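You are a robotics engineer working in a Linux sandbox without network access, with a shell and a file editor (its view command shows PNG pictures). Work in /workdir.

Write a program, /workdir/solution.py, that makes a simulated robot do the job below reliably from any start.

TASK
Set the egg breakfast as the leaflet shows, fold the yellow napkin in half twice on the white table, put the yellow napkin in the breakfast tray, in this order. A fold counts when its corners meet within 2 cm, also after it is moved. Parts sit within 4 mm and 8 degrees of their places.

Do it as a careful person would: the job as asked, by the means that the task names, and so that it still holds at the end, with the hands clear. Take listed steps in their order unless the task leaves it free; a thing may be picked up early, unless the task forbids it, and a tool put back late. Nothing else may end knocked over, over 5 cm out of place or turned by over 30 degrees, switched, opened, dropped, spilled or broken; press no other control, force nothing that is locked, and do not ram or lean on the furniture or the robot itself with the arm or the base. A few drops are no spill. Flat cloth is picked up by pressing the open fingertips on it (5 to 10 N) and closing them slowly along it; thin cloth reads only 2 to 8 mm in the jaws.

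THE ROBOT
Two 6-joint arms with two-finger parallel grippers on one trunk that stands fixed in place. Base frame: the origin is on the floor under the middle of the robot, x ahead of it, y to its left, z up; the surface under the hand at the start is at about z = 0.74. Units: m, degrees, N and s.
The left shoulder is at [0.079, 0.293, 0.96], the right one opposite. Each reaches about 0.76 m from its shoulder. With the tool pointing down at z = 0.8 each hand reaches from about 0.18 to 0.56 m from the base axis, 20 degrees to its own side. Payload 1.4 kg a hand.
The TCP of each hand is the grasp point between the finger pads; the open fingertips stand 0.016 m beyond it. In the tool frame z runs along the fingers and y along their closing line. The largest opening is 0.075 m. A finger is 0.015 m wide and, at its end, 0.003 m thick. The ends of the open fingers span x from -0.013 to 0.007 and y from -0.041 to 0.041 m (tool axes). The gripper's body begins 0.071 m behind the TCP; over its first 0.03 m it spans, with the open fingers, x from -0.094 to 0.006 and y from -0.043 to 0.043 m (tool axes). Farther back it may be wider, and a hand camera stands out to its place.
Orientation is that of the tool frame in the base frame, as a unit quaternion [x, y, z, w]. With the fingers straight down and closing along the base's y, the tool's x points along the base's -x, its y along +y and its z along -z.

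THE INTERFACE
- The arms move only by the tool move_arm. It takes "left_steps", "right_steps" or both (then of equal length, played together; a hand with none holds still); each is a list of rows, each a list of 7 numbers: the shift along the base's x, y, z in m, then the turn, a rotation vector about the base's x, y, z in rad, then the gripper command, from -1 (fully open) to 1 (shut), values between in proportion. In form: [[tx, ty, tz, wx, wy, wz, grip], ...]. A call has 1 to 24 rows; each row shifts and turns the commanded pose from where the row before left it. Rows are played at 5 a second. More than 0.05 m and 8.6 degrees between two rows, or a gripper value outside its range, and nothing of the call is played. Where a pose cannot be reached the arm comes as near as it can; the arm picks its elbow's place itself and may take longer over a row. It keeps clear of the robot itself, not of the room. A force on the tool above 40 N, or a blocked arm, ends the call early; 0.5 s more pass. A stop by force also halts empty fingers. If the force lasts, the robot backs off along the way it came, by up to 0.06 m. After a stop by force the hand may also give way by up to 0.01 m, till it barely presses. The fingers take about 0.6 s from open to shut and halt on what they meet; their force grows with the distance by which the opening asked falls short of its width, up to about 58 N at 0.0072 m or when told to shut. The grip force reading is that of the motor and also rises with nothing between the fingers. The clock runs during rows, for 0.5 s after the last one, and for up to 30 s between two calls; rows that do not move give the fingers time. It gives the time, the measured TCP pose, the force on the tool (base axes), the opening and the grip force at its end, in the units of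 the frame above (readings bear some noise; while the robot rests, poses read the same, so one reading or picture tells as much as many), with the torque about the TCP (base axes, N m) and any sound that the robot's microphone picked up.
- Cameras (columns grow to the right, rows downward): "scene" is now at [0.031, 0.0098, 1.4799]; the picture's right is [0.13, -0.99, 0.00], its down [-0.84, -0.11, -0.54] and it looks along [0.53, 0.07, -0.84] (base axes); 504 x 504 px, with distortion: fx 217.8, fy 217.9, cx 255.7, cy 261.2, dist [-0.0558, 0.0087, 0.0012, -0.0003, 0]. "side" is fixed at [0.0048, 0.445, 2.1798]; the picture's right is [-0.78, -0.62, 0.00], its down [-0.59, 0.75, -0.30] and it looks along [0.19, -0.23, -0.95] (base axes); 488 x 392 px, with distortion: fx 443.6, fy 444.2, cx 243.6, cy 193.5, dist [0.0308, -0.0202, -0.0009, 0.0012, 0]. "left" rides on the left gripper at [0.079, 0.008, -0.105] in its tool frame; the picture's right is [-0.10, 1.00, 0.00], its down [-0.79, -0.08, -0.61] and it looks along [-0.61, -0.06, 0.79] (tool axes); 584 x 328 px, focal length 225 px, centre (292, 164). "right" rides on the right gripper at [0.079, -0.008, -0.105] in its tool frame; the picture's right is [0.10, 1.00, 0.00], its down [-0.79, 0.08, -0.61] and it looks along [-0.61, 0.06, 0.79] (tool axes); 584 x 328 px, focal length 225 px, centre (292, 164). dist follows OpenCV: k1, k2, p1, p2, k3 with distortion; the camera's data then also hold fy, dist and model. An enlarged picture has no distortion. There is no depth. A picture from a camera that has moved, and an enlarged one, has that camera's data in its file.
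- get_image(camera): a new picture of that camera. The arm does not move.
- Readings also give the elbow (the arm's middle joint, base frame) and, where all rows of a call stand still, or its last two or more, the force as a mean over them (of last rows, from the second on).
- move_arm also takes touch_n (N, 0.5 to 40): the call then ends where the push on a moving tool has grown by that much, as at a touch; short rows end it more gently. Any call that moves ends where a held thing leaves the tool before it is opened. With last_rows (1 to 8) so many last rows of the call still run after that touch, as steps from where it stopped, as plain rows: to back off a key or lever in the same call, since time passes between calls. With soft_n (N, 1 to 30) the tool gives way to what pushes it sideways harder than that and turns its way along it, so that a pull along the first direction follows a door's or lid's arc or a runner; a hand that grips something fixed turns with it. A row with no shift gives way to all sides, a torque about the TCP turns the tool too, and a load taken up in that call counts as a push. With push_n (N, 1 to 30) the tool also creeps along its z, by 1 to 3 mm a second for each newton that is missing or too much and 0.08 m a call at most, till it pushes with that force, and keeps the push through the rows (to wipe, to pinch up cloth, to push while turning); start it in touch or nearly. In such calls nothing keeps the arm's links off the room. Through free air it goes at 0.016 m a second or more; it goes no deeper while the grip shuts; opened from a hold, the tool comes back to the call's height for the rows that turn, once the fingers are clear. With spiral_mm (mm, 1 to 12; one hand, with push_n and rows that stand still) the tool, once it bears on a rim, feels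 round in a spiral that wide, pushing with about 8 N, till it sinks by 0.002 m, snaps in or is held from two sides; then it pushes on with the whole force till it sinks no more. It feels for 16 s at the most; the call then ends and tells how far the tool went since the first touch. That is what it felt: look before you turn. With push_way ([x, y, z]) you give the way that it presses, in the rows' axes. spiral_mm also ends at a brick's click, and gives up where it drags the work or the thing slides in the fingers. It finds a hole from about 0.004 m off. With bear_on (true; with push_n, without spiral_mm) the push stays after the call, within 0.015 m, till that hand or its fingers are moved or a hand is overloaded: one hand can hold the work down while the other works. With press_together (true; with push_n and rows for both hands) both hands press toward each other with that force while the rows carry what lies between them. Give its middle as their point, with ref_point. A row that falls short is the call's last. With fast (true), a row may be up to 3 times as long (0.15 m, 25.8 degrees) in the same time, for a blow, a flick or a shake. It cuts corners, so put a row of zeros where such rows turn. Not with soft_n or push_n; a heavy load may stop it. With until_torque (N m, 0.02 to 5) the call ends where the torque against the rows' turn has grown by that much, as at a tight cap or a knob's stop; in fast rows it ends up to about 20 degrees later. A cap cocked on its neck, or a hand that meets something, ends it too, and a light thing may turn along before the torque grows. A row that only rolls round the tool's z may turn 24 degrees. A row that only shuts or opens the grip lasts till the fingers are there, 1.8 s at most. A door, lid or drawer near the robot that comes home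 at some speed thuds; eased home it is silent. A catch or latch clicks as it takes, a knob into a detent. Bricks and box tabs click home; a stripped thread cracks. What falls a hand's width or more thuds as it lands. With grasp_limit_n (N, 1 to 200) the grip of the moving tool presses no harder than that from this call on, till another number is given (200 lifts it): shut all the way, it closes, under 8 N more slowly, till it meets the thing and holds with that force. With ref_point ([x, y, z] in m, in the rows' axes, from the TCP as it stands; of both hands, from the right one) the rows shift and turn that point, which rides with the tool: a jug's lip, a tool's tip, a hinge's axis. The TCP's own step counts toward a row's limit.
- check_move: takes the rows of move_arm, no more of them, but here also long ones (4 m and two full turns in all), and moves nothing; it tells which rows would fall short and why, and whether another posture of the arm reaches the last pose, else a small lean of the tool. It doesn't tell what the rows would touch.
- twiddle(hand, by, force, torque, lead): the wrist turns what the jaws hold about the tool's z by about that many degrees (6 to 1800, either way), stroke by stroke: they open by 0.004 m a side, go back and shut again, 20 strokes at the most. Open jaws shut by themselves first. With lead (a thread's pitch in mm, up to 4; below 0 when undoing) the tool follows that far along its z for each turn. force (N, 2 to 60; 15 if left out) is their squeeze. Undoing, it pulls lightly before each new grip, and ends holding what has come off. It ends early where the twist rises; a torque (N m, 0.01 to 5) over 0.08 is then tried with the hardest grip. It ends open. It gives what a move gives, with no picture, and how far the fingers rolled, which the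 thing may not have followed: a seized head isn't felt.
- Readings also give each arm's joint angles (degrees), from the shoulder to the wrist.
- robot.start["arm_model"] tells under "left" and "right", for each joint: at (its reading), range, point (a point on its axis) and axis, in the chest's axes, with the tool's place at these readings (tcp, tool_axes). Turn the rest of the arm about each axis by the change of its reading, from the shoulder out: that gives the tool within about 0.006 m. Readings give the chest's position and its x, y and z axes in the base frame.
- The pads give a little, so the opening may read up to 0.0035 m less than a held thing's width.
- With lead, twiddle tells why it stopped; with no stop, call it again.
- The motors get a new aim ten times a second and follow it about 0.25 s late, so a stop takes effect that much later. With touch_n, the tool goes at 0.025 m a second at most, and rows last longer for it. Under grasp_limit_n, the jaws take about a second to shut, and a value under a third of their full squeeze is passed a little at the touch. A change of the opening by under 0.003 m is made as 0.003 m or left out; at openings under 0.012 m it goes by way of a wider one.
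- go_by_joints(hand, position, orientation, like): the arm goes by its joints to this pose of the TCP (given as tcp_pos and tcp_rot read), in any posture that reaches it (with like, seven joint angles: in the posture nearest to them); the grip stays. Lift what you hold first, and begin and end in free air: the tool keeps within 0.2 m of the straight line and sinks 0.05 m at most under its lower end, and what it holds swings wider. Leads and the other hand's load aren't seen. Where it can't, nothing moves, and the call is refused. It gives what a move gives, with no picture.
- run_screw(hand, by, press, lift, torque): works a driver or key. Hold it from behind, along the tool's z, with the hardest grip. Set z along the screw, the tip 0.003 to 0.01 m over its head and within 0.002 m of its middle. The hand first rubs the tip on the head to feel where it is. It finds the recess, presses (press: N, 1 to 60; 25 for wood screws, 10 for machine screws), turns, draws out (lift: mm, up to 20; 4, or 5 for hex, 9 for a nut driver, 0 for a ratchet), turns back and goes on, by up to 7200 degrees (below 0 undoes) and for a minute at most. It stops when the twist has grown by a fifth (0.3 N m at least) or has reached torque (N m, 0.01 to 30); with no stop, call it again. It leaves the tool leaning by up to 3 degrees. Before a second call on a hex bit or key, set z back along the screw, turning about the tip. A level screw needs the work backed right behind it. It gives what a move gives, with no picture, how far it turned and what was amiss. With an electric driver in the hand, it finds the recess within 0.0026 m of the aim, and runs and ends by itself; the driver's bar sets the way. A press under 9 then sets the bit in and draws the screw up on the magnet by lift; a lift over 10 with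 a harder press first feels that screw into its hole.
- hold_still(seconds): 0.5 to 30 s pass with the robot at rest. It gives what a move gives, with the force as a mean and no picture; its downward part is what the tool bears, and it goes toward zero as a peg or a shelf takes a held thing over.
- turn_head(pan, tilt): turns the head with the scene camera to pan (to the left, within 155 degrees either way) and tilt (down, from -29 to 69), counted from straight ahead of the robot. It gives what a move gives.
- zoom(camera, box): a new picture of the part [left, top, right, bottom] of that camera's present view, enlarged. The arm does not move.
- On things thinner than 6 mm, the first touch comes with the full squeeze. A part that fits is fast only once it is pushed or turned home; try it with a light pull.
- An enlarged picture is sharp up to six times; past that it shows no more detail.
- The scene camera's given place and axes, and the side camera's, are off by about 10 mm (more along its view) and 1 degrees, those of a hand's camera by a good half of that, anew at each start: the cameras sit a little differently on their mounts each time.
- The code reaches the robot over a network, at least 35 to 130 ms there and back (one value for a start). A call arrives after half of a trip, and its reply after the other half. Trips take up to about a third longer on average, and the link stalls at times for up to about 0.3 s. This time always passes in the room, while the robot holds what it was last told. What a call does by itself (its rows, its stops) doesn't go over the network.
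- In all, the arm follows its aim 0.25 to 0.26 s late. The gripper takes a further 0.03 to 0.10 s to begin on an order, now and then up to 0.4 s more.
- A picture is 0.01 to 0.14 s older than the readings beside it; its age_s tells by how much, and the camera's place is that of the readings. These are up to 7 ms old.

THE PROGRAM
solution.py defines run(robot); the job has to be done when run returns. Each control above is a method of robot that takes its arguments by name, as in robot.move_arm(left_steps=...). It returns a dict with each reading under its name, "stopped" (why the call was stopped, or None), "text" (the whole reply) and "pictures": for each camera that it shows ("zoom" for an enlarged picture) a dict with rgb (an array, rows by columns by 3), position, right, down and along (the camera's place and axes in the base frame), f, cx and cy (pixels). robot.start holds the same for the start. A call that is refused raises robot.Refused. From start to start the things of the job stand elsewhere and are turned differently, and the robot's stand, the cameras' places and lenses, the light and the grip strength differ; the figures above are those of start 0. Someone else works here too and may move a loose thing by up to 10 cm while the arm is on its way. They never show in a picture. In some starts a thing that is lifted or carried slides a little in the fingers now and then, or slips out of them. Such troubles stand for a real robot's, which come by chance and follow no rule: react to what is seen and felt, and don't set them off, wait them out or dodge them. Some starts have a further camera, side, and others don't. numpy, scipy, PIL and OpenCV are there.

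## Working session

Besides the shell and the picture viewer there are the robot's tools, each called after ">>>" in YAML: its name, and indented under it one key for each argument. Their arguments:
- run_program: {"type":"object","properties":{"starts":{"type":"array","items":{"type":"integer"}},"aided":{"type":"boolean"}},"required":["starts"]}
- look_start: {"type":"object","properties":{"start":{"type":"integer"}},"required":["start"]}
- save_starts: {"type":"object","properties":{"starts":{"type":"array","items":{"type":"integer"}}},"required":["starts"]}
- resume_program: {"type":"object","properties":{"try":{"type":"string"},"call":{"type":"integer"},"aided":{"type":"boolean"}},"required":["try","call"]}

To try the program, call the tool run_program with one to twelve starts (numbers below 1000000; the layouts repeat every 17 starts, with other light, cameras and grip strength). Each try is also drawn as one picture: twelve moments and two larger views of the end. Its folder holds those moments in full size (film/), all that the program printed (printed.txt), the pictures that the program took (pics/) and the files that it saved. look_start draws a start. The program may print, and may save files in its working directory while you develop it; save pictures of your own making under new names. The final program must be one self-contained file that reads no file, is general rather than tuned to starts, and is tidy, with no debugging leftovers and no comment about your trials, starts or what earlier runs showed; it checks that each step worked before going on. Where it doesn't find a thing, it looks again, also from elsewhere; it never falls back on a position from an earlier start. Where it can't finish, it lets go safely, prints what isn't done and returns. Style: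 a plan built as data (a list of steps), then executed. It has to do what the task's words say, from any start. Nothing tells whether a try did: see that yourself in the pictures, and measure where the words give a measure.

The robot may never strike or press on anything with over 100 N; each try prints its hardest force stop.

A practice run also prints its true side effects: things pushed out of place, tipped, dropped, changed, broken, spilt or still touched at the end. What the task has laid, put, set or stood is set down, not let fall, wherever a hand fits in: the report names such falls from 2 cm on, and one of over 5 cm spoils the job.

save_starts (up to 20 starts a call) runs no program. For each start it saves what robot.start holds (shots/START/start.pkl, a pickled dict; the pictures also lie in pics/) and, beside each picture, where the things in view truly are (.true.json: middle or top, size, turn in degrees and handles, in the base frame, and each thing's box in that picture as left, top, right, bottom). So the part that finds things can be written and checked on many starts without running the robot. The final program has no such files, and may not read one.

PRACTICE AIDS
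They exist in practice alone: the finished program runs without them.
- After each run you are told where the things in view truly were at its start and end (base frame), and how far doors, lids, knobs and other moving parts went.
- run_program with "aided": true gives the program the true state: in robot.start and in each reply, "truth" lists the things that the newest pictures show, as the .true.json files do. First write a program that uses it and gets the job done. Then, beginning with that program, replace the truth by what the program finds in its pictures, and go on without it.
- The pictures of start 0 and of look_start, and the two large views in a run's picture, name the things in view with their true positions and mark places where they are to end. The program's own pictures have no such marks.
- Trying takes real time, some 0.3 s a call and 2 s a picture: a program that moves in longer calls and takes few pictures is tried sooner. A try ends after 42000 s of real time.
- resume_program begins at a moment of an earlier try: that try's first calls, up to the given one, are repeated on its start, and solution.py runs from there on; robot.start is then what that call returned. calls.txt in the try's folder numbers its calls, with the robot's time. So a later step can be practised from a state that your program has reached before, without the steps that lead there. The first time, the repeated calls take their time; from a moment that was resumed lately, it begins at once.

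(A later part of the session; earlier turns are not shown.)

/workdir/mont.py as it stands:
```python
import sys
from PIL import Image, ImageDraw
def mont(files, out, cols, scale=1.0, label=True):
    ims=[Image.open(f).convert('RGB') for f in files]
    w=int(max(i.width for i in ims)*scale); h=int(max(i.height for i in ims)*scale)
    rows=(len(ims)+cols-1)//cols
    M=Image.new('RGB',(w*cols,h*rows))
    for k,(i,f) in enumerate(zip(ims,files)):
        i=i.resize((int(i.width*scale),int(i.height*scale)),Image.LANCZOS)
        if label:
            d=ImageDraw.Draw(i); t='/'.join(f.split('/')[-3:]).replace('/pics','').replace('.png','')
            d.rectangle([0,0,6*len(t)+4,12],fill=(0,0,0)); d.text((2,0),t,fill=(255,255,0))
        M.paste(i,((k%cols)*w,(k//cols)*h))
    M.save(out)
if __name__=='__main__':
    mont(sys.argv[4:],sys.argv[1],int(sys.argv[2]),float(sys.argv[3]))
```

```bash
cd /workdir && cat src/x_cloth.py && cat src/p4_robot.py
```

```text
VIEWS=[(0,10,0,.42),(35,10,-15,.38),(-30,25,10,.34)]
def setup(robot,sides):
    c=Cell(robot); body=c.body; b=c.belief
    T=true_pose(robot.truth['breakfast tray'][0]); b.put_tray(T); c.park(*body.arms)
    p=b.look(None,apply(T,box(-.145,.145,-.2,.2,0,.02)))
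    b.put_tray(T,1*MM,.4*DEG)
    f=b.see_tray(None,[p],30*MM)
    for a in body.arms[::-1]:
        if a.side in sides:
            c.calibrate(a,VIEWS)
            if a.side=='right': c.park(a)
    return c
def corners(robot): return np.array(robot.truth['yellow napkin'][0]['own_corners'])
def shot(c,label='',around=None):
    robot=c.body.robot; K=corners(robot); y=c.belief.tray[1,3]
    c.belief.look(None,box(.2,.68,y+.08,y+.56) if around is None else around)
    t=robot.truth['yellow napkin'][0]
    robot.say(label,mm(corners(robot)).astype(int).tolist(),t.get('top_z'),t.get('lies_open'))
def st(arm): return f'z{mm(arm.pose[2,3]-TABLE)} F{arm.force[2]} g{mm(arm.gap)}'
def pairs(K): return 'd01 %d d23 %d d03 %d d12 %d'%tuple(1000*norm(K[i,:2]-K[j,:2]) for i,j in ((0,1),(2,3),(0,3),(1,2)))
def level(h): return np.array([np.cos(h),np.sin(h),0])
def virtual(c):
    for (x,r),sh in zip(TRAY.RINGS,(CUP,SALT,PEPPER,CUP)):
        T=c.belief.tray@pose([x,TRAY.RING_Y,TRAY.FLOOR]); c.things.append(Thing(sh,T))
        if sh is CUP: c.things.append(Thing(BROWN_EGG,shifted(T,.019*Z)))
def hand(k):
    R=pointing(*k[3:]); return pose(k[:3]-R@np.array([np.clip(k[4]/.3,0,1)*6*MM,0,16*MM]),R)
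def poses(ks): return {a:hand(k) for a,k in ks.items()}
def stance(c,wish,opening,flat=False,start=None):
    arms=list(wish)
    def make(x): return {a:np.r_[wish[a][:4],x[2*i:2*i+2]] for i,a in enumerate(arms)}
    x0=np.concatenate([wish[a][4:] for a in arms])
    def parts(x):
        Ts=poses(make(x))
        return min(a.margin(shifted(T,.02*Z*flat)) for a,T in Ts.items()),min(c.clearance(a,T,opening,touching=True) for a,T in Ts.items()),c.apart(Ts,opening)
    def cost(x):
        Ts=poses(make(x)); v=((x-x0)**2).sum()/.5**2+(max(0,50*MM-c.apart(Ts,opening))/(10*MM))**2
        for a,T in Ts.items(): v+=(max(0,8*DEG-a.margin(shifted(T,.02*Z*flat)))/(2.5*DEG))**2+(max(0,12*MM-min(a.guard(T),c.clearance(a,T,opening,touching=True)))/(4*MM))**2
        return v
    x=x0.copy() if start is None else np.concatenate([start[a][4:] for a in arms]); best=cost(x); step=12*DEG
    ways=np.eye(len(x))[::2 if flat else 1]
    while step>1*DEG:
        for d in np.vstack([ways,-ways]):
            v=cost(x+step*d)
            if v<best-1e-4: x,best=x+step*d,v; break
        else: step/=2
    c.why=parts(x),best
    return make(x)
def route(c,first,wishes,opening=4*MM):
    ks=[first]; worst=np.ones(3)
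    for w in wishes: ks.append(stance(c,w,opening,start=ks[-1])); worst=np.minimum(worst,c.why[0])
    c.worst=f'margin {worst[0]/DEG:.0f} clear {worst[1]*1000:.0f} apart {worst[2]*1000:.0f}'
    return ks
def through(ks,speed):
    keys={a:np.array([k[a] for k in ks]) for a in ks[0]}
    d=np.max([np.maximum(np.linalg.norm(np.diff(k[:,:3],axis=0),axis=1),.14*np.linalg.norm(np.diff(k[:,3:],axis=0),axis=1)) for k in keys.values()],axis=0)
    s=np.r_[0,np.cumsum(d+1e-6)]; e=eased(s[-1],speed)*s[-1]
    return {a:[hand(r) for r in np.array([np.interp(e,s,c) for c in k.T]).T] for a,k in keys.items()}
def go(c,first,wishes,speed=.08,label='go',rest=0,opening=4*MM):
    ks=route(c,first,wishes,opening); paths=through(ks,speed)
    m=min(a.margin(T) for a,P in paths.items() for T in P)
    r=c.body.move(paths,free=False,rest=rest)
    c.body.robot.say(label,c.worst,f'{m/DEG:.0f}',[(st(a),mm(a.pose[:3,3]-paths[a][-1][:3,3]).round().astype(int).tolist(),(ks[-1][a][4:]/DEG).round().astype(int).tolist()) for a in paths])
    if r['stopped']: raise Trouble('stopped')
    return ks[-1]
def pair(c,M,z,h,half,tilts=(0,0),leans=(0,0)):
    return {a:np.r_[M[:2]+s*half*level(h)[:2],TABLE+z,h-np.pi*f,t,l*(1-2*f)] for a,s,t,l,f in zip(c.body.arms,(1,-1),tilts,leans,(half<.11,0))}
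def moved(ks,by): return {a:k+np.r_[by,0,0,0] for a,k in ks.items()}
def press(body,Ts,force):
    aims={}
    for a,T in Ts.items():
        a.push=np.zeros(3); aims[a]=[a.aim_at(P) for P in a.line(T,.035)]
        for k in (.33,.66,1,1,1): a.push=-k*force*Z; aims[a].append(a.aim_at(T))
    return body.play(aims)
def unload(body,Ts,by):
    for a in Ts: a.push=np.zeros(3)
    body.move({a:[shifted(T,by*Z)]*2 for a,T in Ts.items()},free=False)
def close(body,arms,to,step=7*MM):
    o=min(a.opening for a in arms); n=max(1,int(round(abs(o-to)/step)))+2*(to==0)
    body.play({a:[shifted(a.aim,(-1)**k*.0002*Y*(k<n-1)) for k in range(n)] for a in arms},{a:np.linspace(o,to,n+1-2*(to==0))[1:] for a in arms})
def pinch(c,ks,force=8,stages=(.055,),opening=OPEN,look=False):
    body=c.body; robot=body.robot; ks=stance(c,ks,opening,True); Ts=poses(ks); why=c.why
    above=stance(c,moved(ks,.06*Z),opening)
    c.travel(poses(above),{a:opening for a in ks})
    low=moved(ks,.016*Z); body.move(through([above,low],.07),rest=1); body.settle(poses(low),1.5*MM,2)
    rep=lambda n:robot.say(n,[(st(a),mm(a.pose[:2,3]-T[:2,3]).round().astype(int).tolist()) for a,T in Ts.items()])
    robot.say('stance',[round(k[4]/DEG) for k in ks.values()],mm(why[0][1:]),round(why[0][0]/DEG))
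    press(body,Ts,4); rep('touched')
    Ts={a:shifted(T,(a.pose[2,3]-T[2,3])*Z) for a,T in Ts.items()}
    for to in (*stages,0):
        unload(body,Ts,4*MM); press(body,Ts,force); close(body,ks,to); rep(f'closed {to}')
        if look:
            for a in Ts: c.belief.look(a,apply(a.pose,box(-.03,.03,-.05,.05,-.01,.016)))
    for a in Ts: a.push=np.zeros(3); a.touch=Ts[a][2,3]-hand(ks[a])[2,3]
    return {a:k+np.r_[0,0,a.touch,0,0,0] for a,k in ks.items()}
def let_go(c,k,way,by=.05):
    c.body.play({a:[a.aim]*2 for a in k},{a:[14*MM] for a in k})
    return go(c,k,[moved(k,by*way),moved(k,by*way+.04*Z),moved(k,by*way+.09*Z)],.06,'let go',opening=14*MM)
def lift_and_lay(c,k,end,h2,way,leans,shots,hang=.14,widen=0,drag=.03,floor=0.):
    L,R=c.body.arms; M=(k[L][:3]+k[R][:3])/2; e=k[L][:3]-k[R][:3]; h=heading(e); half=norm(e[:2])/2+widen
    dz=lambda w:{a:v+np.r_[0,0,a.touch,0,0,0] for a,v in w.items()}
    tilts=[k[a][4] for a in (L,R)]; s=-np.sign(way@level(h2+np.pi/2)); leans=s*np.array(leans)*DEG; top=hang+.015+floor
    S=end-(hang+drag)*way
    W=[pair(c,M,z,h,half,tilts) for z in (.04,.1,top)]+[pair(c,M+(S-M)*f,top,h+(h2-h)*f,half,tilts,leans*f) for f in np.linspace(0,1,7)[1:]]
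    k=go(c,k,map(dz,W),label='lifted',rest=2); shots('lifted')
    W=[pair(c,S+(hang+.005)*f*way,top+(floor+.012-top)*f,h2,half,tilts,leans) for f in (.25,.5,.75,1)]+[pair(c,end,floor+.009,h2,half,tilts,leans)]
    k=go(c,k,map(dz,W),label='laid'); shots('laid')
    return k
def tips(c,a,r=.05): return apply(a.pose,box(-.03,.03,-r,r,-.02,.016))
def eyes(c,arms,r=.05):
    for a in arms: c.belief.look(a,tips(c,a,r) if r else None)
def k3(robot): return mm(corners(robot)-[0,0,TABLE]).round().astype(int).tolist()
def offs(K): return ' '.join(f'{i}{j}:{mm(K[i]-K[j]).round().astype(int).tolist()}' for i,j in ((0,3),(1,2),(0,1),(3,2)) if norm(K[i]-K[j])<.12)
def slide(c,a,p,q,yaw,force=4):
    body=c.body; k={a:np.r_[p[:2],TABLE,yaw,0,0]}; k=stance(c,k,4*MM); above=stance(c,moved(k,.05*Z),4*MM,start=k)
    c.travel(poses(above),{a:0.}); low=moved(k,.014*Z); body.move(through([above,low],.07),rest=1); body.settle(poses(low),1.*MM,2)
    T=hand(k[a]); T=shifted(T,getattr(a,'touch',0)*Z); press(body,{a:T},force); s0=st(a); p0=a.pose[:3,3]
    U=shifted(T,np.r_[(q-p)[:2],0]); body.play({a:[a.aim_at(P) for P in a.line(U,.03,start=T)+[U,U]]})
    body.robot.say('slid',s0,st(a),'wanted',mm((q-p)[:2]),'got',mm((a.pose[:3,3]-p0)[:2]))
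    a.push=np.zeros(3); U=shifted(T,np.r_[(a.pose[:3,3]-T[:3,3])[:2],0]); body.move({a:[shifted(U,z*Z) for z in (.003,.008,.02,.04,.06)]},free=False)

# ---------------------------------------------------------------- the robot

OPEN = 75 * MM
TIP = 16 * MM * Z


class Arm:
    """One arm's kinematics and readings, and the aim that its soft joints need to reach a pose."""
    UPPER, FORE, WRIST, HAND = 0.264, np.array([0.245, 0, 0.06]), 0.074, np.array([0.044, 0, 0.1664])
    FLANGE = np.array([[0, 0, 1.0], [0, 1, 0], [-1, 0, 0]])
    LOW, HIGH = np.radians([[-140, -85, 24, -86, -86, -115], [140, 114, 165, 86, 86, 115]])
    FRICTION = np.radians([0.3, 0.85, 0.6, 0.5, 0.35, 0.4])
    STIFFNESS = np.array([80, 80, 80, 10, 10, 10])
    SHELL = MM * np.array([[-44, 0, -125, 38], [86, -8, -114, 17], [60, -8, -110, 8], [35, -8, -105, 8]] +
                          [[x, y, -91, 20] for x in (-12, -44, -76) for y in (-36, 0, 36)])
    FINGER = MM * np.array([[5, 1.5, 14, 2], [-3, 1.5, 14, 2], [4, 3, 3, 3.5], [-12, 3, 4, 3.5], [2, 4, -10, 5],
                            [-12, 4, -10, 5], [-26, 4, -10, 5], [-1, 8, -26, 8], [-22, 8, -26, 8], [-42, 7, -27, 7],
                            [-5, 12, -48, 12], [-32, 12, -48, 12], [-62, 11, -49, 11], [-80, 11, -62, 11]])
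    BACKLASH = np.radians([0.18, 0, 0, 0.05, 0.07, 0.1])

    def __init__(self, side, start):
        self.side, self.sign = side, 1 if side == 'left' else -1
        self.base = np.array(start['chest position']) + [0.06, 0.3 * self.sign, 0]
        self.errors = np.zeros(15)
        self.read(start)
        self.aim, self.goal, self.way, self.opening = self.forward(self.q), self.q, np.zeros(6), OPEN
        self.push = np.zeros(3)
        self.lag = np.c_[np.zeros(6), self.FRICTION]
        self.doubt = np.array([np.diag([f, f / 4]) ** 2 for f in self.FRICTION])
        self.mount = inv(self.aim) @ Picture.placed(start['pictures'][side])

    def read(self, reply):
        turn = Rotation.from_quat(reply[self.side + '_tcp_rot']).as_matrix()
        self.q = self.inverse(pose(reply[self.side + '_tcp_pos'], turn))
        self.gap = reply[self.side + '_finger_gap']
        self.force = np.array(reply[self.side + '_wrist_force'])

    def links(self, q):
        """The places of the elbow, of the wrist's two joints and of its motor, and the tool's pose."""
        plane = rot(q[0] * Z)
        elbow = self.base + plane @ (0.02 * X + self.UPPER * rot(q[1] * Y) @ Z)
        knuckle = elbow + plane @ rot((q[1] + q[2] - np.pi / 2) * Y) @ self.FORE
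        hand = plane @ rot((q[1] + q[2] + q[3] - np.pi / 2) * Y)
        wrist = knuckle + self.WRIST * hand[:, 0]
        R = hand @ rot(q[4] * Z) @ rot(q[5] * X) @ self.FLANGE
        return elbow, knuckle, wrist, wrist + 0.065 * hand[:, 2], pose(wrist + R @ self.HAND, R)

    def forward(self, q):
        return self.links(q)[-1]

    def spheres(self, T, opening):
        """Centres and radii of spheres that make up the arm with its tool at T, the fingers last."""
        elbow, knuckle, wrist, motor, _ = self.links(self.inverse(T))
        shares = np.linspace(0, 1, 7)[:, None]
        crook = elbow + 0.3 * rot(0.5 * unit(np.cross(knuckle - elbow, elbow - self.base))) @ (knuckle - elbow)
        links = np.vstack([self.base + shares * (elbow - self.base), crook + shares * (knuckle - crook), wrist, motor])
        radii = np.array([60, 45, 40, 40, 40, 48, 55, 52, 46, 40, 40, 40, 42, 44, 42, 44]) * MM
        hand = np.vstack([self.SHELL * [1, -self.sign, 1, 1]] +
                         [(self.FINGER + [0, opening / 2, 0, 0]) * [1, side, 1, 1] for side in (-1, 1)])
        return np.vstack([links, apply(T, hand[:, :3])]), np.r_[radii, hand[:, 3]]

    def guard(self, T):
        """How far the arm stays from the room that the robot keeps free round its deck, mast and shoulder."""
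        centres, radii = self.spheres(T, OPEN)
        radii[[13, 17]] += 10 * MM
        radii[-2 * len(self.FINGER):] += 12 * MM
        centres, radii = centres[9:], radii[9:]
        deck = outside(centres, [-1, -0.427, 0.788], [0.16, 0.427, 0.848])
        mast = np.hypot(centres[:, 0] + 0.038, centres[:, 1]) - 0.02
        shoulder = np.linalg.norm(np.maximum(centres - self.base, [-1, -1, 0]), axis=1) - 0.056
        return float((np.min([deck, mast, shoulder], axis=0) - radii).min())

    def inverse(self, T):
        """The joint angles for a pose; beyond the arm's reach the elbow is under its limit."""
        wrist = apply(T, -self.HAND) - self.base
        swing = heading(wrist)
        M = rot(-swing * Z) @ T[:3, :3] @ self.FLANGE.T
        pitch = np.arctan2(-M[2, 0], M[0, 0])
        out = np.hypot(wrist[0], wrist[1]) - 0.02 - self.WRIST * np.cos(pitch)
        up = wrist[2] + self.WRIST * np.sin(pitch)
        fore = norm(self.FORE)
        cosine = (out ** 2 + up ** 2 - self.UPPER ** 2 - fore ** 2) / (2 * self.UPPER * fore)
        bend = np.arccos(max(cosine, -1)) if cosine < 1 else -np.sqrt(2 * cosine - 2)
        shoulder = np.arctan2(out, up) - np.arctan2(fore * np.sin(bend), self.UPPER + fore * np.cos(bend))
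        elbow = bend + np.arctan2(self.FORE[2], self.FORE[0])
        return np.array([swing, shoulder, elbow, wrap(pitch + np.pi / 2 - shoulder - elbow),
                         np.arcsin(np.clip(M[1, 0], -1, 1)), np.arctan2(-M[1, 2], M[1, 1])])

    def slip(self, q, errors):
        """How far the links stand from the motors' angles: by a fixed offset and by their weight."""
        upper, fore, hand = np.sin(q[1]), np.sin(q[1] + q[2] - 0.24), np.sin(q[1] + q[2] + q[3])
        return errors[:6] + np.r_[0, errors[6:9] * [upper + 0.6 * fore, fore + 0.4 * hand, hand], 0, 0]

    def true(self, q, errors):
        """Where the tool truly is at these motor angles, given the errors of the joints and the base."""
        return nudge(errors[9:], self.base) @ self.forward(q + self.slip(q, errors) - self.way * self.BACKLASH)

    @property
    def pose(self):
        return self.true(self.q, self.errors)

    @property
    def target(self):
        """The true pose that the tool was last sent to."""
        return self.true(self.goal, self.errors)

    def joints(self, T):
        """The motor angles that bring the tool truly to a pose."""
        q = self.inverse(inv(nudge(self.errors[9:], self.base)) @ T)
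        return q - self.slip(q - self.errors[:6], self.errors) + self.way * self.BACKLASH

    def margin(self, T):
        """How far the joints stay from their limits at a pose; below zero it is out of reach."""
        q = self.joints(T)
        return float(np.minimum(q - self.LOW, self.HIGH - q).min())

    def line(self, T, speed=0.12, start=None):
        """Poses, one for each row, that ease along the straight line to T."""
        start = self.target if start is None else start
        step = motion(T @ inv(start), start[:3, 3])
        return [blend(start, T, s) for s in eased(max(norm(step[:3]), 0.25 * norm(step[3:])), speed)]

    def sweep(self, T, speed=0.18, rise=0.0):
        """Poses that ease to T by an even turn of all joints, with the shoulder raised on the way."""
        a, b = self.inverse(self.target), self.inverse(T)
        length = max(norm(T[:3, 3] - self.target[:3, 3]), np.abs((b - a) * [0.45, 0.4, 0.35, 0.25, 0.25, 0.25]).max())
        return [self.forward(a + s * (b - a) - rise * (1 - (2 * s - 1) ** 4) * np.eye(6)[1])
                for s in eased(length + 0.6 * rise, speed)]

    def aim_at(self, T):
        """The pose to command: each joint is aimed past its goal by as much as it trails."""
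        step = self.joints(T) - self.goal
        self.way = np.where(np.abs(step) > 0.04 * DEG, np.sign(step), self.way)
        self.goal = np.where(np.abs(step) > 0.04 * DEG, self.joints(T), self.goal)
        return self.forward(self.goal + self.lag[:, 0] + self.way * self.lag[:, 1] + self.give(self.goal))

    def give(self, q):
        """How far the joints give way when the fingertips exert the push."""
        if not self.push.any():
            return np.zeros(6)
        tips = np.array([apply(self.forward(q + step), TIP) for step in 1e-5 * np.eye(7, 6)])
        return (tips[:6] - tips[6]) / 1e-5 @ self.push / self.STIFFNESS

    def learn(self, before):
        """Updates the joints' lags after a free move from the angles `before`."""
        trailing = self.inverse(self.aim) - self.q
        travel = norm(self.q - before)
        for j, way in enumerate(self.way):
            self.doubt[j] += np.diag([0.3, 0.15]) ** 2 * self.FRICTION[j] ** 2 * (0.05 + min(travel, 1))
            h = np.array([1, way])
            noise = 0.06 * DEG if way else self.FRICTION[j]
            gain = self.doubt[j] @ h / (h @ self.doubt[j] @ h + noise ** 2)
            self.lag[j] += gain * (trailing[j] - h @ self.lag[j])
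            self.doubt[j] -= np.outer(gain, h @ self.doubt[j])
        self.lag[:, 1] = np.clip(self.lag[:, 1], 0.3 * self.FRICTION, 2.5 * self.FRICTION)

    def lose_track(self):
        """Guesses the command after the robot has changed it by itself."""
        self.goal = self.q
        self.aim = self.forward(self.q + self.way * self.lag[:, 1])
        self.lag[:, 0] = 0
        self.doubt[:, 0, 0] += (2 * self.FRICTION) ** 2


def eased(length, speed):
    """The shares of a way that are done after each row, with a soft start and end."""
    n = max(1, int(np.ceil(5 * length / speed + min(2.0, length / (3 * MM)) - 1)))
    rates = np.minimum(np.minimum(np.arange(n) + 1, n - np.arange(n)), 2.5)
    return np.cumsum(rates) / rates.sum()


def grip_command(opening):
    return float(np.clip(1 - 2 * opening / OPEN, -1, 1))


class Body:
    """Both arms and the cameras."""

    def __init__(self, robot):
        self.robot = robot
        self.left, self.right = self.arms = [Arm(side, robot.start) for side in ('left', 'right')]
        self.lenses = dict(robot.start['pictures'])

    def call(self, control, **arguments):
        reply = getattr(self.robot, control)(**arguments)
        for arm in self.arms:
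            arm.read(reply)
        return reply

    def play(self, aims, openings=None, **options):
        """Commands the aims, a list of poses for each arm, row by row.  Returns the last reply."""
        rows = {arm: [] for arm in aims}
        for k in range(max(map(len, aims.values()))):
            steps = {}
            for arm, path in aims.items():
                aim = path[min(k, len(path) - 1)]
                steps[arm], arm.aim = motion(aim @ inv(arm.aim), arm.aim[:3, 3]), aim
                if openings and arm in openings:
                    arm.opening = openings[arm][min(k, len(openings[arm]) - 1)]
            parts = 1 + int(max(max(norm(s[:3]) / 0.049, norm(s[3:]) / (8.4 * DEG)) for s in steps.values()))
            for arm, step in steps.items():
                rows[arm] += [[*(step / parts).tolist(), grip_command(arm.opening)]] * parts
        count = len(next(iter(rows.values())))
        size = int(np.ceil(count / np.ceil(count / 24)))
        for k in range(0, count, size):
            reply = self.call('move_arm', **{arm.side + '_steps': r[k:k + size] for arm, r in rows.items()}, **options)
            short = "robot's body" in reply['text']
            if reply['stopped'] or short:
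                break
        if reply['stopped'] or short:
            for arm in aims:
                arm.lose_track()
        if short:
            raise Trouble('an arm came too near the robot itself')
        return reply

    def move(self, paths, openings=None, rest=0, free=True, **options):
        """Takes the tools along true poses.  Only a move through free air teaches the joints' lags."""
        before = {arm: arm.q for arm in paths}
        for arm, path in paths.items():
            if arm.margin(path[-1]) < -1.5 * DEG:
                raise Trouble(f'the {arm.side} arm cannot reach there')
        aims = {arm: [arm.aim_at(T) for T in path + path[-1:] * rest] for arm, path in paths.items()}
        reply = self.play(aims, openings, **options)
        if reply['stopped'] and free:
            raise Trouble('a move was stopped: ' + str(reply['stopped']))
        for arm in paths:
            if free:
                arm.learn(before[arm])
        return reply

    def settle(self, targets, within=0.6 * MM, tries=4):
        """Corrects the tools until they rest at their targets."""
        for _ in range(tries):
            off = {arm: T for arm, T in targets.items() if norm(arm.pose[:3, 3] - T[:3, 3]) > within}
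            if not off:
                break
            for arm in off:
                arm.goal = arm.q
            self.move({arm: [T] for arm, T in off.items()}, rest=1)

    def grip(self, arm, opening, rows=1, **options):
        """Changes the opening evenly over so many rows."""
        openings = np.linspace(min(arm.opening, OPEN), opening, rows + 1)[1:]
        return self.play({arm: [arm.aim] * rows}, {arm: openings}, **options)

    def picture(self, camera, box=None):
        """The camera's whole picture, or an enlarged part of it."""
        if box is None:
            return Picture(self.robot.get_image(camera=camera)['pictures'][camera])
        return Picture(self.robot.zoom(camera=camera, box=[int(round(v)) for v in box])['pictures']['zoom'])
```

```bash
cd /workdir && cat tmp/lg.sh tmp/z.py tmp/zz.py; W=260 tmp/lg.sh 016 0 4 6 9 10 13 14 8
```

```text
#!/bin/bash
# lg.sh run starts...
r=$1; shift
for s in "$@"; do echo "== $s"; grep -v " lag \|joints allow" runs/${r}_start$s/log.txt | sed "s/  */ /g; s/'//g; s/ r=[0-9]*//" | grep -v "${V:-zzzz}" | cut -c1-${W:-200}; done
import sys,glob,cv2,numpy as np
# z.py run scale cols starts... : all scene zooms after the first
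run,scale,cols=sys.argv[1],float(sys.argv[2]),int(sys.argv[3]); ims=[]
for s in sys.argv[4:]:
    s,_,sel=s.partition(':')
    F=sorted(glob.glob(f'runs/{run}_start{s}/pics/*zoom.png'))[1:]
    if sel: F=eval(f'F[{sel}]') if ':' in sel else [F[int(k)] for k in sel.split(',')]
    for f in F:
        im=cv2.resize(cv2.imread(f),None,fx=scale,fy=scale,interpolation=cv2.INTER_AREA); cv2.putText(im,s+'/'+f.split('/')[-1][:3],(2,12),0,.45,(0,0,255),1); ims.append(im)
h=max(i.shape[0] for i in ims); w=max(i.shape[1] for i in ims); M=np.zeros((-(-len(ims)//cols)*h,cols*w,3),np.uint8)
for k,i in enumerate(ims): M[k//cols*h:k//cols*h+i.shape[0],k%cols*w:k%cols*w+i.shape[1]]=i
cv2.imwrite('tmp/m.png',M)
import sys,cv2,numpy as np
exec(open('src/off.py').read())
cols=int(sys.argv[1]); k=float(sys.argv[2]); ims=[]
for f in sys.argv[3:]:
    r,s,n=f.split('/'); im=cv2.imread(glob.glob(f'runs/{r}_start{s}/pics/{int(n):03d}_*.png')[0])[...,::-1]
    g=cv2.createCLAHE(4,(2,2)).apply(cv2.GaussianBlur(im[...,0].copy(),(0,0),1.2)); o=cv2.resize(np.dstack([g,g,im[...,2]]),None,fx=k,fy=k,interpolation=cv2.INTER_AREA); cv2.putText(o,f,(2,12),0,.45,(255,0,0),1); ims.append(o)
grid(ims,cols)
== 0
[24 t=54] slid [l h118 p89 x[0, 1, -12] m20 g53 c86 a480 J0] z18.1 F8.8 g0.0 z20.8 F1.7 g0.0 touch 2.2 wanted [21. 74.] got [32. 83.7]
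[26 t=56] slid [[619, 116, 0], [620, 469, 0], [260, 467, 0], [259, 116, 0]] 0.757
[30 t=67] scooped m16 g75 [(z19.3 F-11.0 g75.0, [-2, 6, -27], [l h-47 p30 x[-6, -12, 1] m21 g92 c86 a480 J0])]
[32 t=70] edge grip [l h-47 p30 x[-6, -12, 1] m21 g92 c86 a480 J0] z15.8 F3.7 g0.0
[34 t=70] L grip [[619, 116, 0], [620, 469, 0], [260, 467, 0], [259, 116, 0]] 0.757
== 4
[24 t=54] slid [l h-167 p86 x[4, -1, -7] m14 g12 c85 a480 J0] z17.3 F10.8 g0.0 z18.6 F4.1 g0.0 touch 1.4 wanted [70. 78.] got [77.4 83.9]
[26 t=56] slid [[574, 82, 0], [647, 434, 0], [293, 497, -9], [222, 158, 0]] 0.751
[32 t=68] scooped m16 g46 [(z19.9 F-11.9 g75.0, [-1, 5, -26], [l h-53 p26 x[-2, -6, 0] m22 g58 c64 a480 J0])]
[34 t=71] edge grip [l h-53 p26 x[-2, -6, 0] m22 g58 c64 a480 J0] z21.1 F4.3 g1.7
[36 t=71] L grip [[573, 82, 0], [647, 434, 0], [294, 494, 23], [221, 160, 0]] 0.763
[45 t=92] gathered z35.8 F14.3 g75.0 z36.2 F12.8 g30.4 tilt 15 guard 62.7
[50 t=100] gathered [[544, 67, 0], [642, 413, 0], [294, 492, 21], [239, 159, 0]] 0.761
[56 t=109] before entry [[544, 67, 0], [642, 413, 0], [294, 492, 20], [239, 159, 0]] 0.761
[57 t=112] entered m46 g14 [(z52.3 F2.6 g60.5, [-1, -2, -3], [r h88 p35 x[11, 8, 0] m47 g16 c7 a223 J1])]
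[59 t=114] tunnel grip [r h88 p35 x[11, 8, 0] m47 g16 c7 a223 J1] z32.9 F2.8 g0.0
[61 t=114] R grip [[544, 67, 0], [642, 413, 0], [293, 492, 20], [239, 159, 0]] 0.76
== 6
[23 t=52] slid [l h0 p90 x[0, 0, 0] m20 g45 c87 a474 J0] z17.9 F11.3 g0.0 z18.0 F4.1 g0.0 touch 1.9 wanted [80. 56.] got [86.4 61.3]
[25 t=54] slid [[613, -18, 0], [690, 333, 0], [336, 398, -4], [262, 62, 0]] 0.752
[31 t=67] scooped m23 g41 [(z12.7 F-16.3 g75.1, [-2, 6, -34], [l h-60 p25 x[0, 0, 0] m24 g33 c76 a480 J0])]
[33 t=70] edge grip [l h-60 p25 x[0, 0, 0] m24 g33 c76 a480 J0] z13.3 F2.4 g1.7
[35 t=70] L grip [[612, -19, 0], [690, 332, 0], [339, 390, 23], [261, 63, 0]] 0.763
[44 t=92] gathered z27.2 F9.3 g74.8 z27.0 F8.4 g19.7 tilt 2 guard 91.9
[49 t=96] gathered [[574, -39, 0], [684, 303, 0], [338, 389, 21], [259, 79, 0]] 0.761
[54 t=105] before entry [[574, -39, 0], [684, 303, 0], [338, 389, 21], [259, 79, 0]] 0.761
[55 t=107] entered m28 g12 [(z49.2 F4.7 g59.8, [0, 0, 1], [r h76 p35 x[10, 0, -2] m34 g19 c6 a285 J1])]
[57 t=110] tunnel grip [r h76 p35 x[10, 0, -2] m34 g19 c6 a285 J1] z25.6 F1.4 g0.0
[59 t=110] R grip [[574, -39, 0], [684, 303, 0], [338, 389, 21], [256, 81, 0]] 0.761
== 9
[23 t=50] slid [l h0 p90 x[0, 0, 0] m26 g149 c87 a480 J0] z18.9 F9.9 g0.0 z20.3 F5.2 g0.0 touch 2.9 wanted [-0. 37.] got [ 2.6 43. ]
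[25 t=51] slid [[672, 41, 0], [724, 395, 0], [367, 446, -4], [315, 93, 0]] 0.746
[29 t=62] scooped m21 g78 [(z13.8 F-14.5 g74.9, [-3, 2, -34], [l h-60 p25 x[0, 0, 0] m24 g77 c86 a480 J0])]
[31 t=69] edge grip [l h-60 p25 x[0, 0, 0] m24 g77 c86 a480 J0] z-3.3 F-2.3 g33.3
[33 t=69] L grip [[670, 42, 0], [724, 396, 0], [368, 449, -3], [314, 96, 0]] 0.747
[42 t=90] gathered z25.6 F9.3 g74.9 z24.7 F8.6 g35.3 tilt 9 guard 142.2
[47 t=94] gathered [[647, 30, 0], [721, 381, 0], [367, 444, -7], [327, 97, 0]] 0.753
[53 t=103] before entry [[647, 30, 0], [721, 381, 0], [367, 444, -7], [327, 97, 0]] 0.753
[54 t=106] entered m50 g84 [(z46.7 F2.7 g59.5, [-1, -1, 1], [r h81 p37 x[12, 0, 0] m51 g87 c6 a296 J1])]
[56 t=108] tunnel grip [r h81 p37 x[12, 0, 0] m51 g87 c6 a296 J1] z28.0 F2.2 g0.0
[58 t=108] R grip [[647, 30, 0], [721, 381, 0], [367, 444, -7], [327, 97, 0]] 0.753
== 10
[23 t=51] slid [l h0 p90 x[0, 0, 0] m44 g134 c87 a477 J0] z17.6 F6.8 g0.0 z18.3 F1.8 g0.0 touch 1.6 wanted [-0. 42.] got [-2. 47.6]
[25 t=53] slid [[670, -44, 0], [704, 313, 0], [346, 345, -6], [312, -9, 0]] 0.746
[32 t=67] scooped m21 g51 [(z15.1 F-15.3 g75.2, [-1, 8, -31], [l h-60 p25 x[0, 0, 0] m21 g43 c88 a480 J0])]
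[34 t=75] edge grip [l h-60 p25 x[0, 0, 0] m21 g43 c88 a480 J0] z11.4 F2.8 g1.6
[36 t=75] L grip [[665, -42, 0], [702, 315, 0], [349, 337, 21], [307, -2, 0]] 0.761
[37 t=78] ruck m21 g45 [(z41.0 F1.6 g1.6, [-1, -2, -1], [l h-60 p25 x[0, 0, 0] m21 g43 c88 a480 J0])]
[38 t=78] ruck [[661, -49, 0], [710, 308, 0], [406, 321, 50], [307, 17, 0]] 0.79
[43 t=92] slid [r h0 p90 x[0, 0, 0] m42 g57 c87 a225 J0] z16.2 F6.7 g0.0 z15.7 F4.6 g0.0 touch 0.2 wanted [49.7 -5.6] got [56.7 -7.4]
[45 t=94] ruck 2 [[703, -31, 0], [721, 326, 0], [407, 321, 50], [357, 9, 0]] 0.79
[51 t=102] before entry [[703, -31, 0], [721, 326, 0], [407, 321, 50], [357, 9, 0]] 0.79
[52 t=104] entered m47 g129 [(z38.8 F3.8 g60.4, [2, -1, 3], [r h80 p44 x[19, -2, -1] m48 g132 c10 a289 J4])]
[54 t=107] tunnel grip [r h80 p44 x[19, -2, -1] m48 g132 c10 a289 J4] z21.4 F1.7 g0.0
[56 t=107] R grip [[700, -33, 0], [722, 326, 0], [407, 321, 50], [358, 10, 0]] 0.79
== 13
[22 t=50] slid [l h0 p90 x[0, 0, 0] m15 g31 c87 a480 J0] z19.3 F13.6 g0.0 z21.0 F5.5 g0.0 touch 3.3 wanted [40. 67.] got [46.2 70.7]
[24 t=52] slid [[566, 21, 0], [643, 371, 0], [291, 444, -2], [215, 99, 0]] 0.748
[28 t=62] scooped m19 g16 [(z19.1 F-11.1 g75.0, [-4, 5, -29], [l h-60 p25 x[0, 0, 0] m25 g26 c75 a480 J0])]
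[30 t=69] edge grip [l h-60 p25 x[0, 0, 0] m25 g26 c75 a480 J0] z15.6 F2.5 g2.5
[32 t=69] L grip [[563, 23, 0], [641, 374, 0], [290, 439, 17], [212, 104, 0]] 0.757
[33 t=72] ruck m25 g25 [(z42.6 F1.4 g1.7, [-1, 1, -2], [l h-60 p25 x[0, 0, 0] m25 g26 c75 a480 J0])]
[34 t=72] ruck [[555, 18, 0], [658, 360, 0], [348, 423, 44], [214, 134, 0]] 0.784
[40 t=86] !! move_arm right hand out of reach, approached as far as the arm can: row 6 (row 6: the arm would meet the robots body; short by 0.005 m and 1.0 degrees)
== 14
[24 t=53] slid [l h2 p89 x[-1, 0, -4] m22 g81 c87 a480 J0] z17.7 F8.6 g0.0 z19.6 F4.7 g0.0 touch 1.7 wanted [ 0. 67.] got [ 1. 72.4]
[26 t=55] slid [[605, 81, 0], [657, 436, 0], [301, 488, -1], [249, 133, 0]] 0.746
[30 t=65] scooped m16 g48 [(z2.3 F-17.1 g74.9, [-1, 18, -44], [l h-53 p26 x[-2, -6, 0] m22 g60 c84 a480 J0])]
[32 t=73] edge grip [l h-53 p26 x[-2, -6, 0] m22 g60 c84 a480 J0] z-15.9 F-6.7 g37.6
[34 t=73] L grip [[601, 84, 0], [657, 438, 0], [301, 494, -5], [245, 140, 0]] 0.746
[43 t=97] gathered z31.9 F10.6 g74.9 z31.7 F9.0 g1.7 tilt 13 guard 75.1
[48 t=102] gathered [[548, 57, 0], [649, 402, 0], [303, 481, -4], [265, 149, 0]] 0.753
[53 t=110] before entry [[548, 57, 0], [649, 402, 0], [303, 481, -4], [265, 149, 0]] 0.753
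[54 t=113] entered m49 g43 [(z53.2 F1.8 g59.7, [0, 0, 2], [r h98 p41 x[17, 14, -5] m49 g48 c7 a253 J4])]
[56 t=116] tunnel grip [r h98 p41 x[17, 14, -5] m49 g48 c7 a253 J4] z34.7 F2.1 g0.0
[58 t=116] R grip [[547, 57, 0], [649, 402, 0], [303, 481, -4], [265, 149, 0]] 0.753
== 8
[24 t=51] slid [l h159 p89 x[1, 0, -11] m15 g89 c86 a480 J0] z22.0 F12.3 g0.0 z23.5 F3.0 g0.0 touch 6.0 wanted [ 0. 49.] got [ 5. 56.2]
[26 t=52] slid [[632, 160, 0], [663, 517, 0], [305, 547, -6], [273, 191, 0]] 0.747
[30 t=63] scooped m16 g78 [(z23.3 F-11.2 g75.0, [-2, 1, -27], [l h-46 p29 x[-4, -13, -1] m22 g91 c81 a480 J0])]
[32 t=66] edge grip [l h-46 p29 x[-4, -13, -1] m22 g91 c81 a480 J0] z24.8 F3.5 g1.6
[34 t=66] L grip [[626, 163, 0], [661, 520, 0], [306, 546, 21], [268, 198, 0]] 0.761
[35 t=68] ruck m22 g88 [(z45.0 F-2.5 g1.6, [1, 0, -3], [l h-46 p29 x[-4, -13, -1] m22 g91 c81 a480 J0])]
[36 t=68] ruck [[621, 152, 0], [679, 506, 0], [358, 532, 41], [267, 217, 0]] 0.781
[45 t=92] gathered z23.6 F8.1 g75.0 z22.8 F10.5 g30.4 tilt 28 guard 94.1
[50 t=97] gathered [[586, 123, 0], [685, 469, 0], [359, 532, 43], [284, 219, 0]] 0.783
[56 t=105] before entry [[586, 123, 0], [685, 469, 0], [359, 532, 43], [284, 219, 0]] 0.783
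[57 t=107] entered m39 g28 [(z46.2 F3.2 g60.5, [1, 2, 3], [r h75 p37 x[12, -7, -1] m39 g30 c6 a197 J2])]
[59 t=110] tunnel grip [r h75 p37 x[12, -7, -1] m39 g30 c6 a197 J2] z26.5 F2.5 g0.0
[61 t=110] R grip [[586, 123, 0], [685, 469, 0], [360, 532, 43], [284, 220, 0]] 0.783
```

```bash
cd /workdir && for s in 0 4 6 9 14; do ls runs/016_start$s/pics | tr '\n' ' '; echo; done; python3 tmp/z.py 016 .62 5 4 6 9 14
```

```text
000_left.json 000_left.png 000_right.json 000_right.png 000_scene.json 000_scene.png 000_side.json 000_side.png 004_zoom.json 004_zoom.png 008_right.json 008_right.png 010_right.json 010_right.png 013_right.json 013_right.png 019_left.json 019_left.png 021_left.json 021_left.png 024_left.json 024_left.png 034_zoom.json 034_zoom.png 039_left.json 039_left.png 041_left.json 041_left.png 044_left.json 044_left.png 045_zoom.json 045_zoom.png 
000_left.json 000_left.png 000_right.json 000_right.png 000_scene.json 000_scene.png 000_side.json 000_side.png 004_zoom.json 004_zoom.png 008_right.json 008_right.png 010_right.json 010_right.png 013_right.json 013_right.png 019_left.json 019_left.png 021_left.json 021_left.png 024_left.json 024_left.png 034_zoom.json 034_zoom.png 040_left.json 040_left.png 043_left.json 043_left.png 045_left.json 045_left.png 046_zoom.json 046_zoom.png 059_zoom.json 059_zoom.png 065_zoom.json 065_zoom.png 071_right.json 071_right.png 072_zoom.json 072_zoom.png 074_right.json 074_right.png 077_right.json 077_right.png 078_zoom.json 078_zoom.png 
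000_left.json 000_left.png 000_right.json 000_right.png 000_scene.json 000_scene.png 000_side.json 000_side.png 004_zoom.json 004_zoom.png 007_right.json 007_right.png 009_right.json 009_right.png 012_right.json 012_right.png 018_left.json 018_left.png 020_left.json 020_left.png 023_left.json 023_left.png 033_zoom.json 033_zoom.png 040_left.json 040_left.png 042_left.json 042_left.png 045_left.json 045_left.png 046_zoom.json 046_zoom.png 059_zoom.json 059_zoom.png 063_zoom.json 063_zoom.png 068_right.json 068_right.png 069_zoom.json 069_zoom.png 072_right.json 072_right.png 074_right.json 074_right.png 075_zoom.json 075_zoom.png 
000_left.json 000_left.png 000_right.json 000_right.png 000_scene.json 000_scene.png 000_side.json 000_side.png 004_zoom.json 004_zoom.png 007_right.json 007_right.png 009_right.json 009_right.png 012_right.json 012_right.png 017_left.json 017_left.png 020_left.json 020_left.png 022_left.json 022_left.png 032_zoom.json 032_zoom.png 036_left.json 036_left.png 038_left.json 038_left.png 041_left.json 041_left.png 042_zoom.json 042_zoom.png 055_zoom.json 055_zoom.png 059_zoom.json 059_zoom.png 065_right.json 065_right.png 066_zoom.json 066_zoom.png 069_right.json 069_right.png 071_right.json 071_right.png 072_zoom.json 072_zoom.png 
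000_left.json 000_left.png 000_right.json 000_right.png 000_scene.json 000_scene.png 000_side.json 000_side.png 004_zoom.json 004_zoom.png 008_right.json 008_right.png 010_right.json 010_right.png 013_right.json 013_right.png 019_left.json 019_left.png 021_left.json 021_left.png 024_left.json 024_left.png 034_zoom.json 034_zoom.png 038_left.json 038_left.png 040_left.json 040_left.png 043_left.json 043_left.png 044_zoom.json 044_zoom.png 057_zoom.json 057_zoom.png 062_zoom.json 062_zoom.png 067_right.json 067_right.png 068_zoom.json 068_zoom.png 070_right.json 070_right.png 073_right.json 073_right.png 074_zoom.json 074_zoom.png 
```

View /workdir/tmp/m.png

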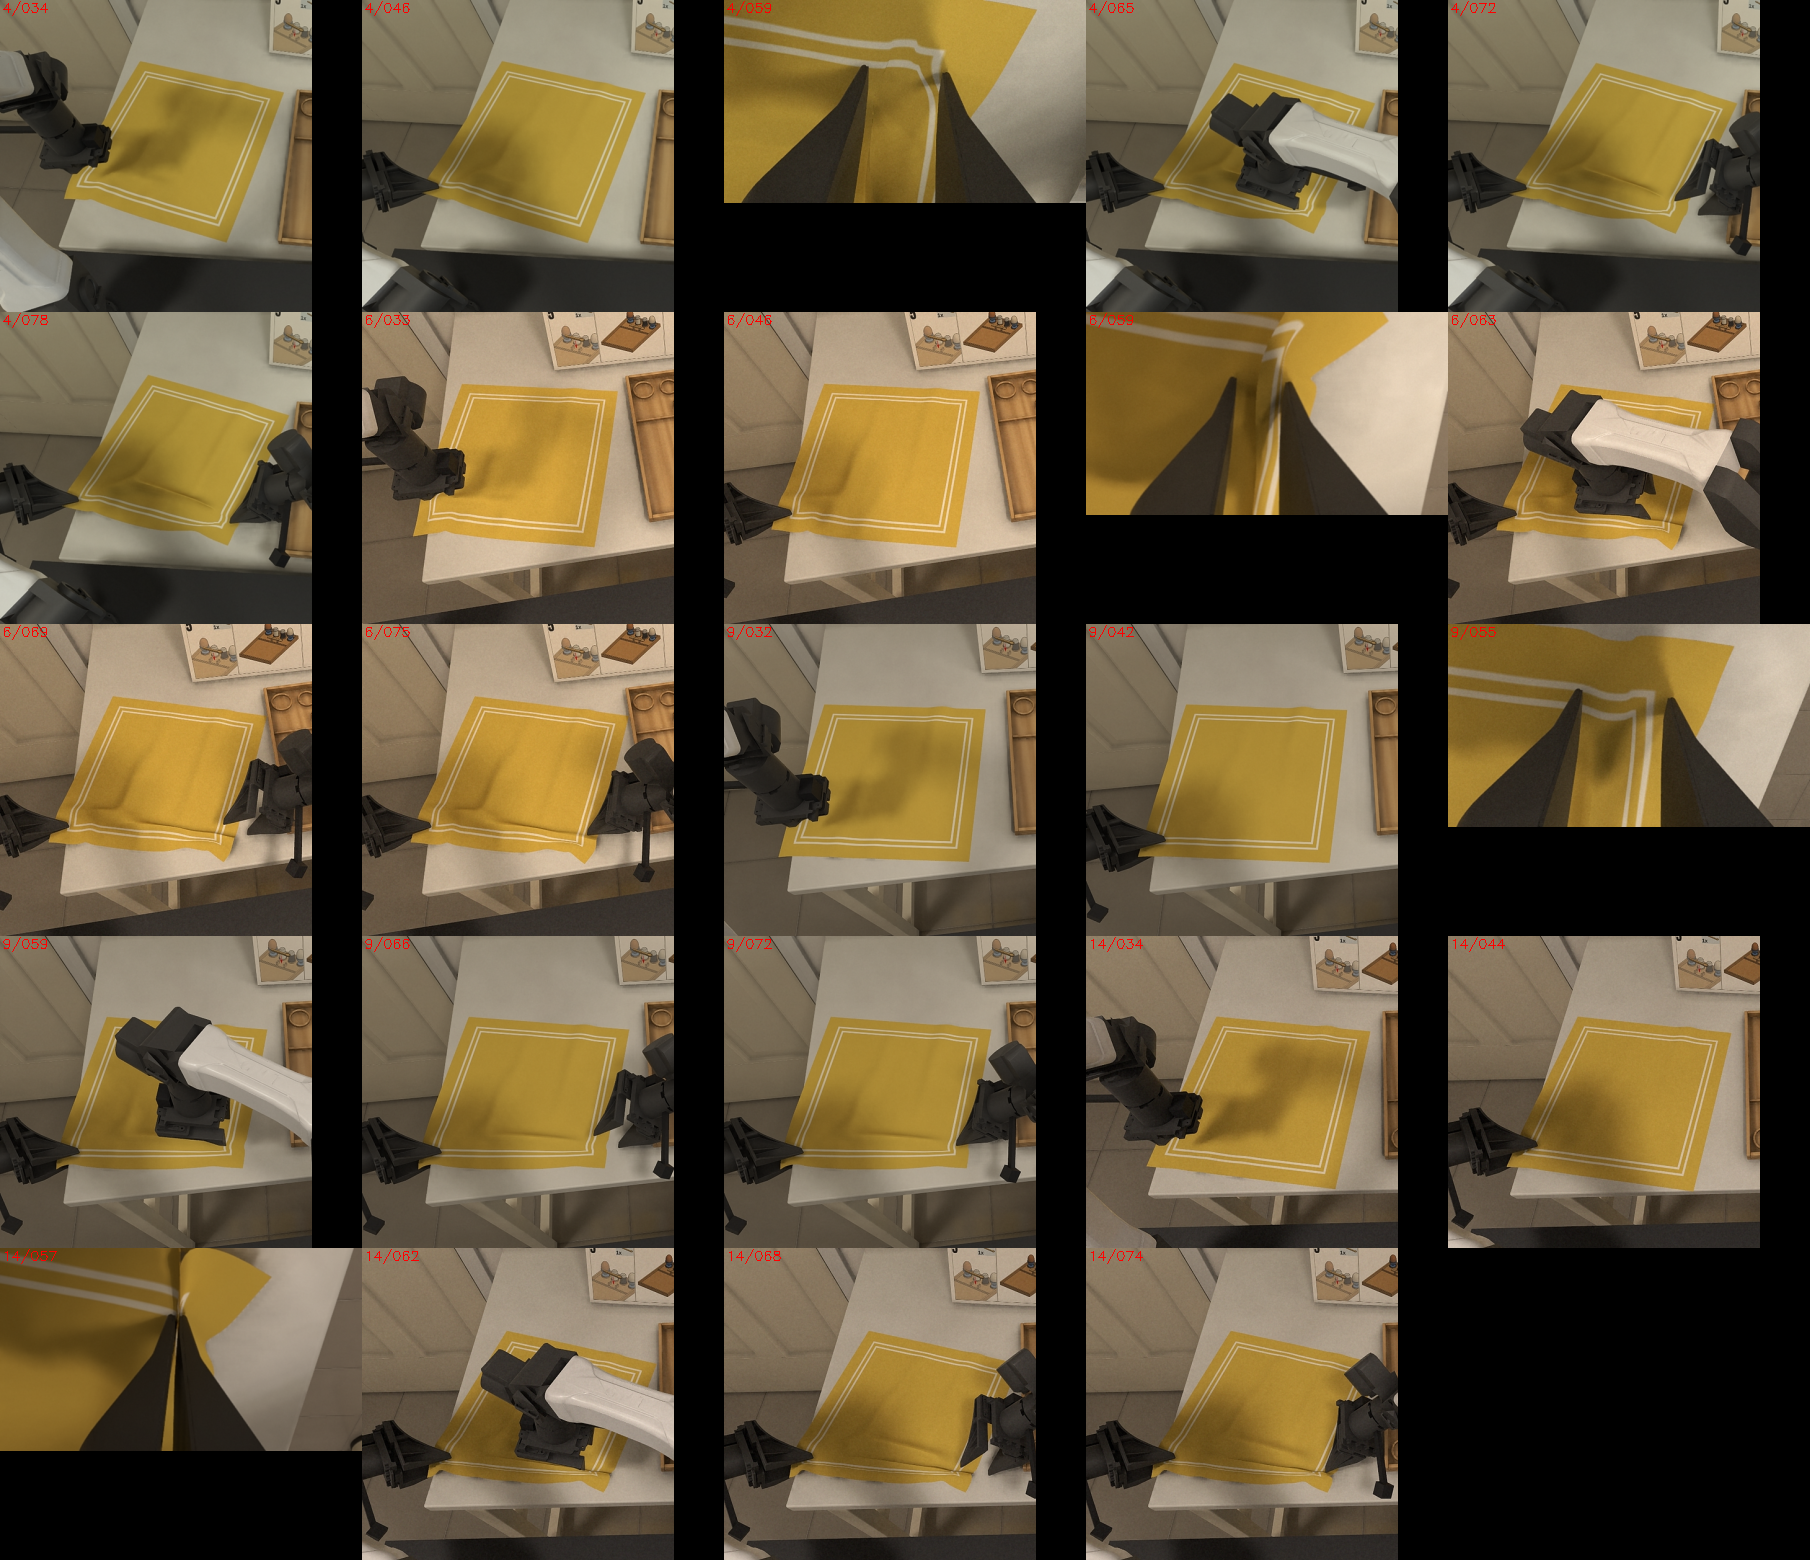

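```bash
cd /workdir && python3 mont.py tmp/m.png 3 1 runs/016_start4/pics/0{71,74,77}_right.png runs/016_start6/pics/0{68,72,74}_right.png runs/016_start14/pics/0{67,70,73}_right.png runs/016_start6/pics/0{40,42,45}_left.png
```

```text
(no output)
```

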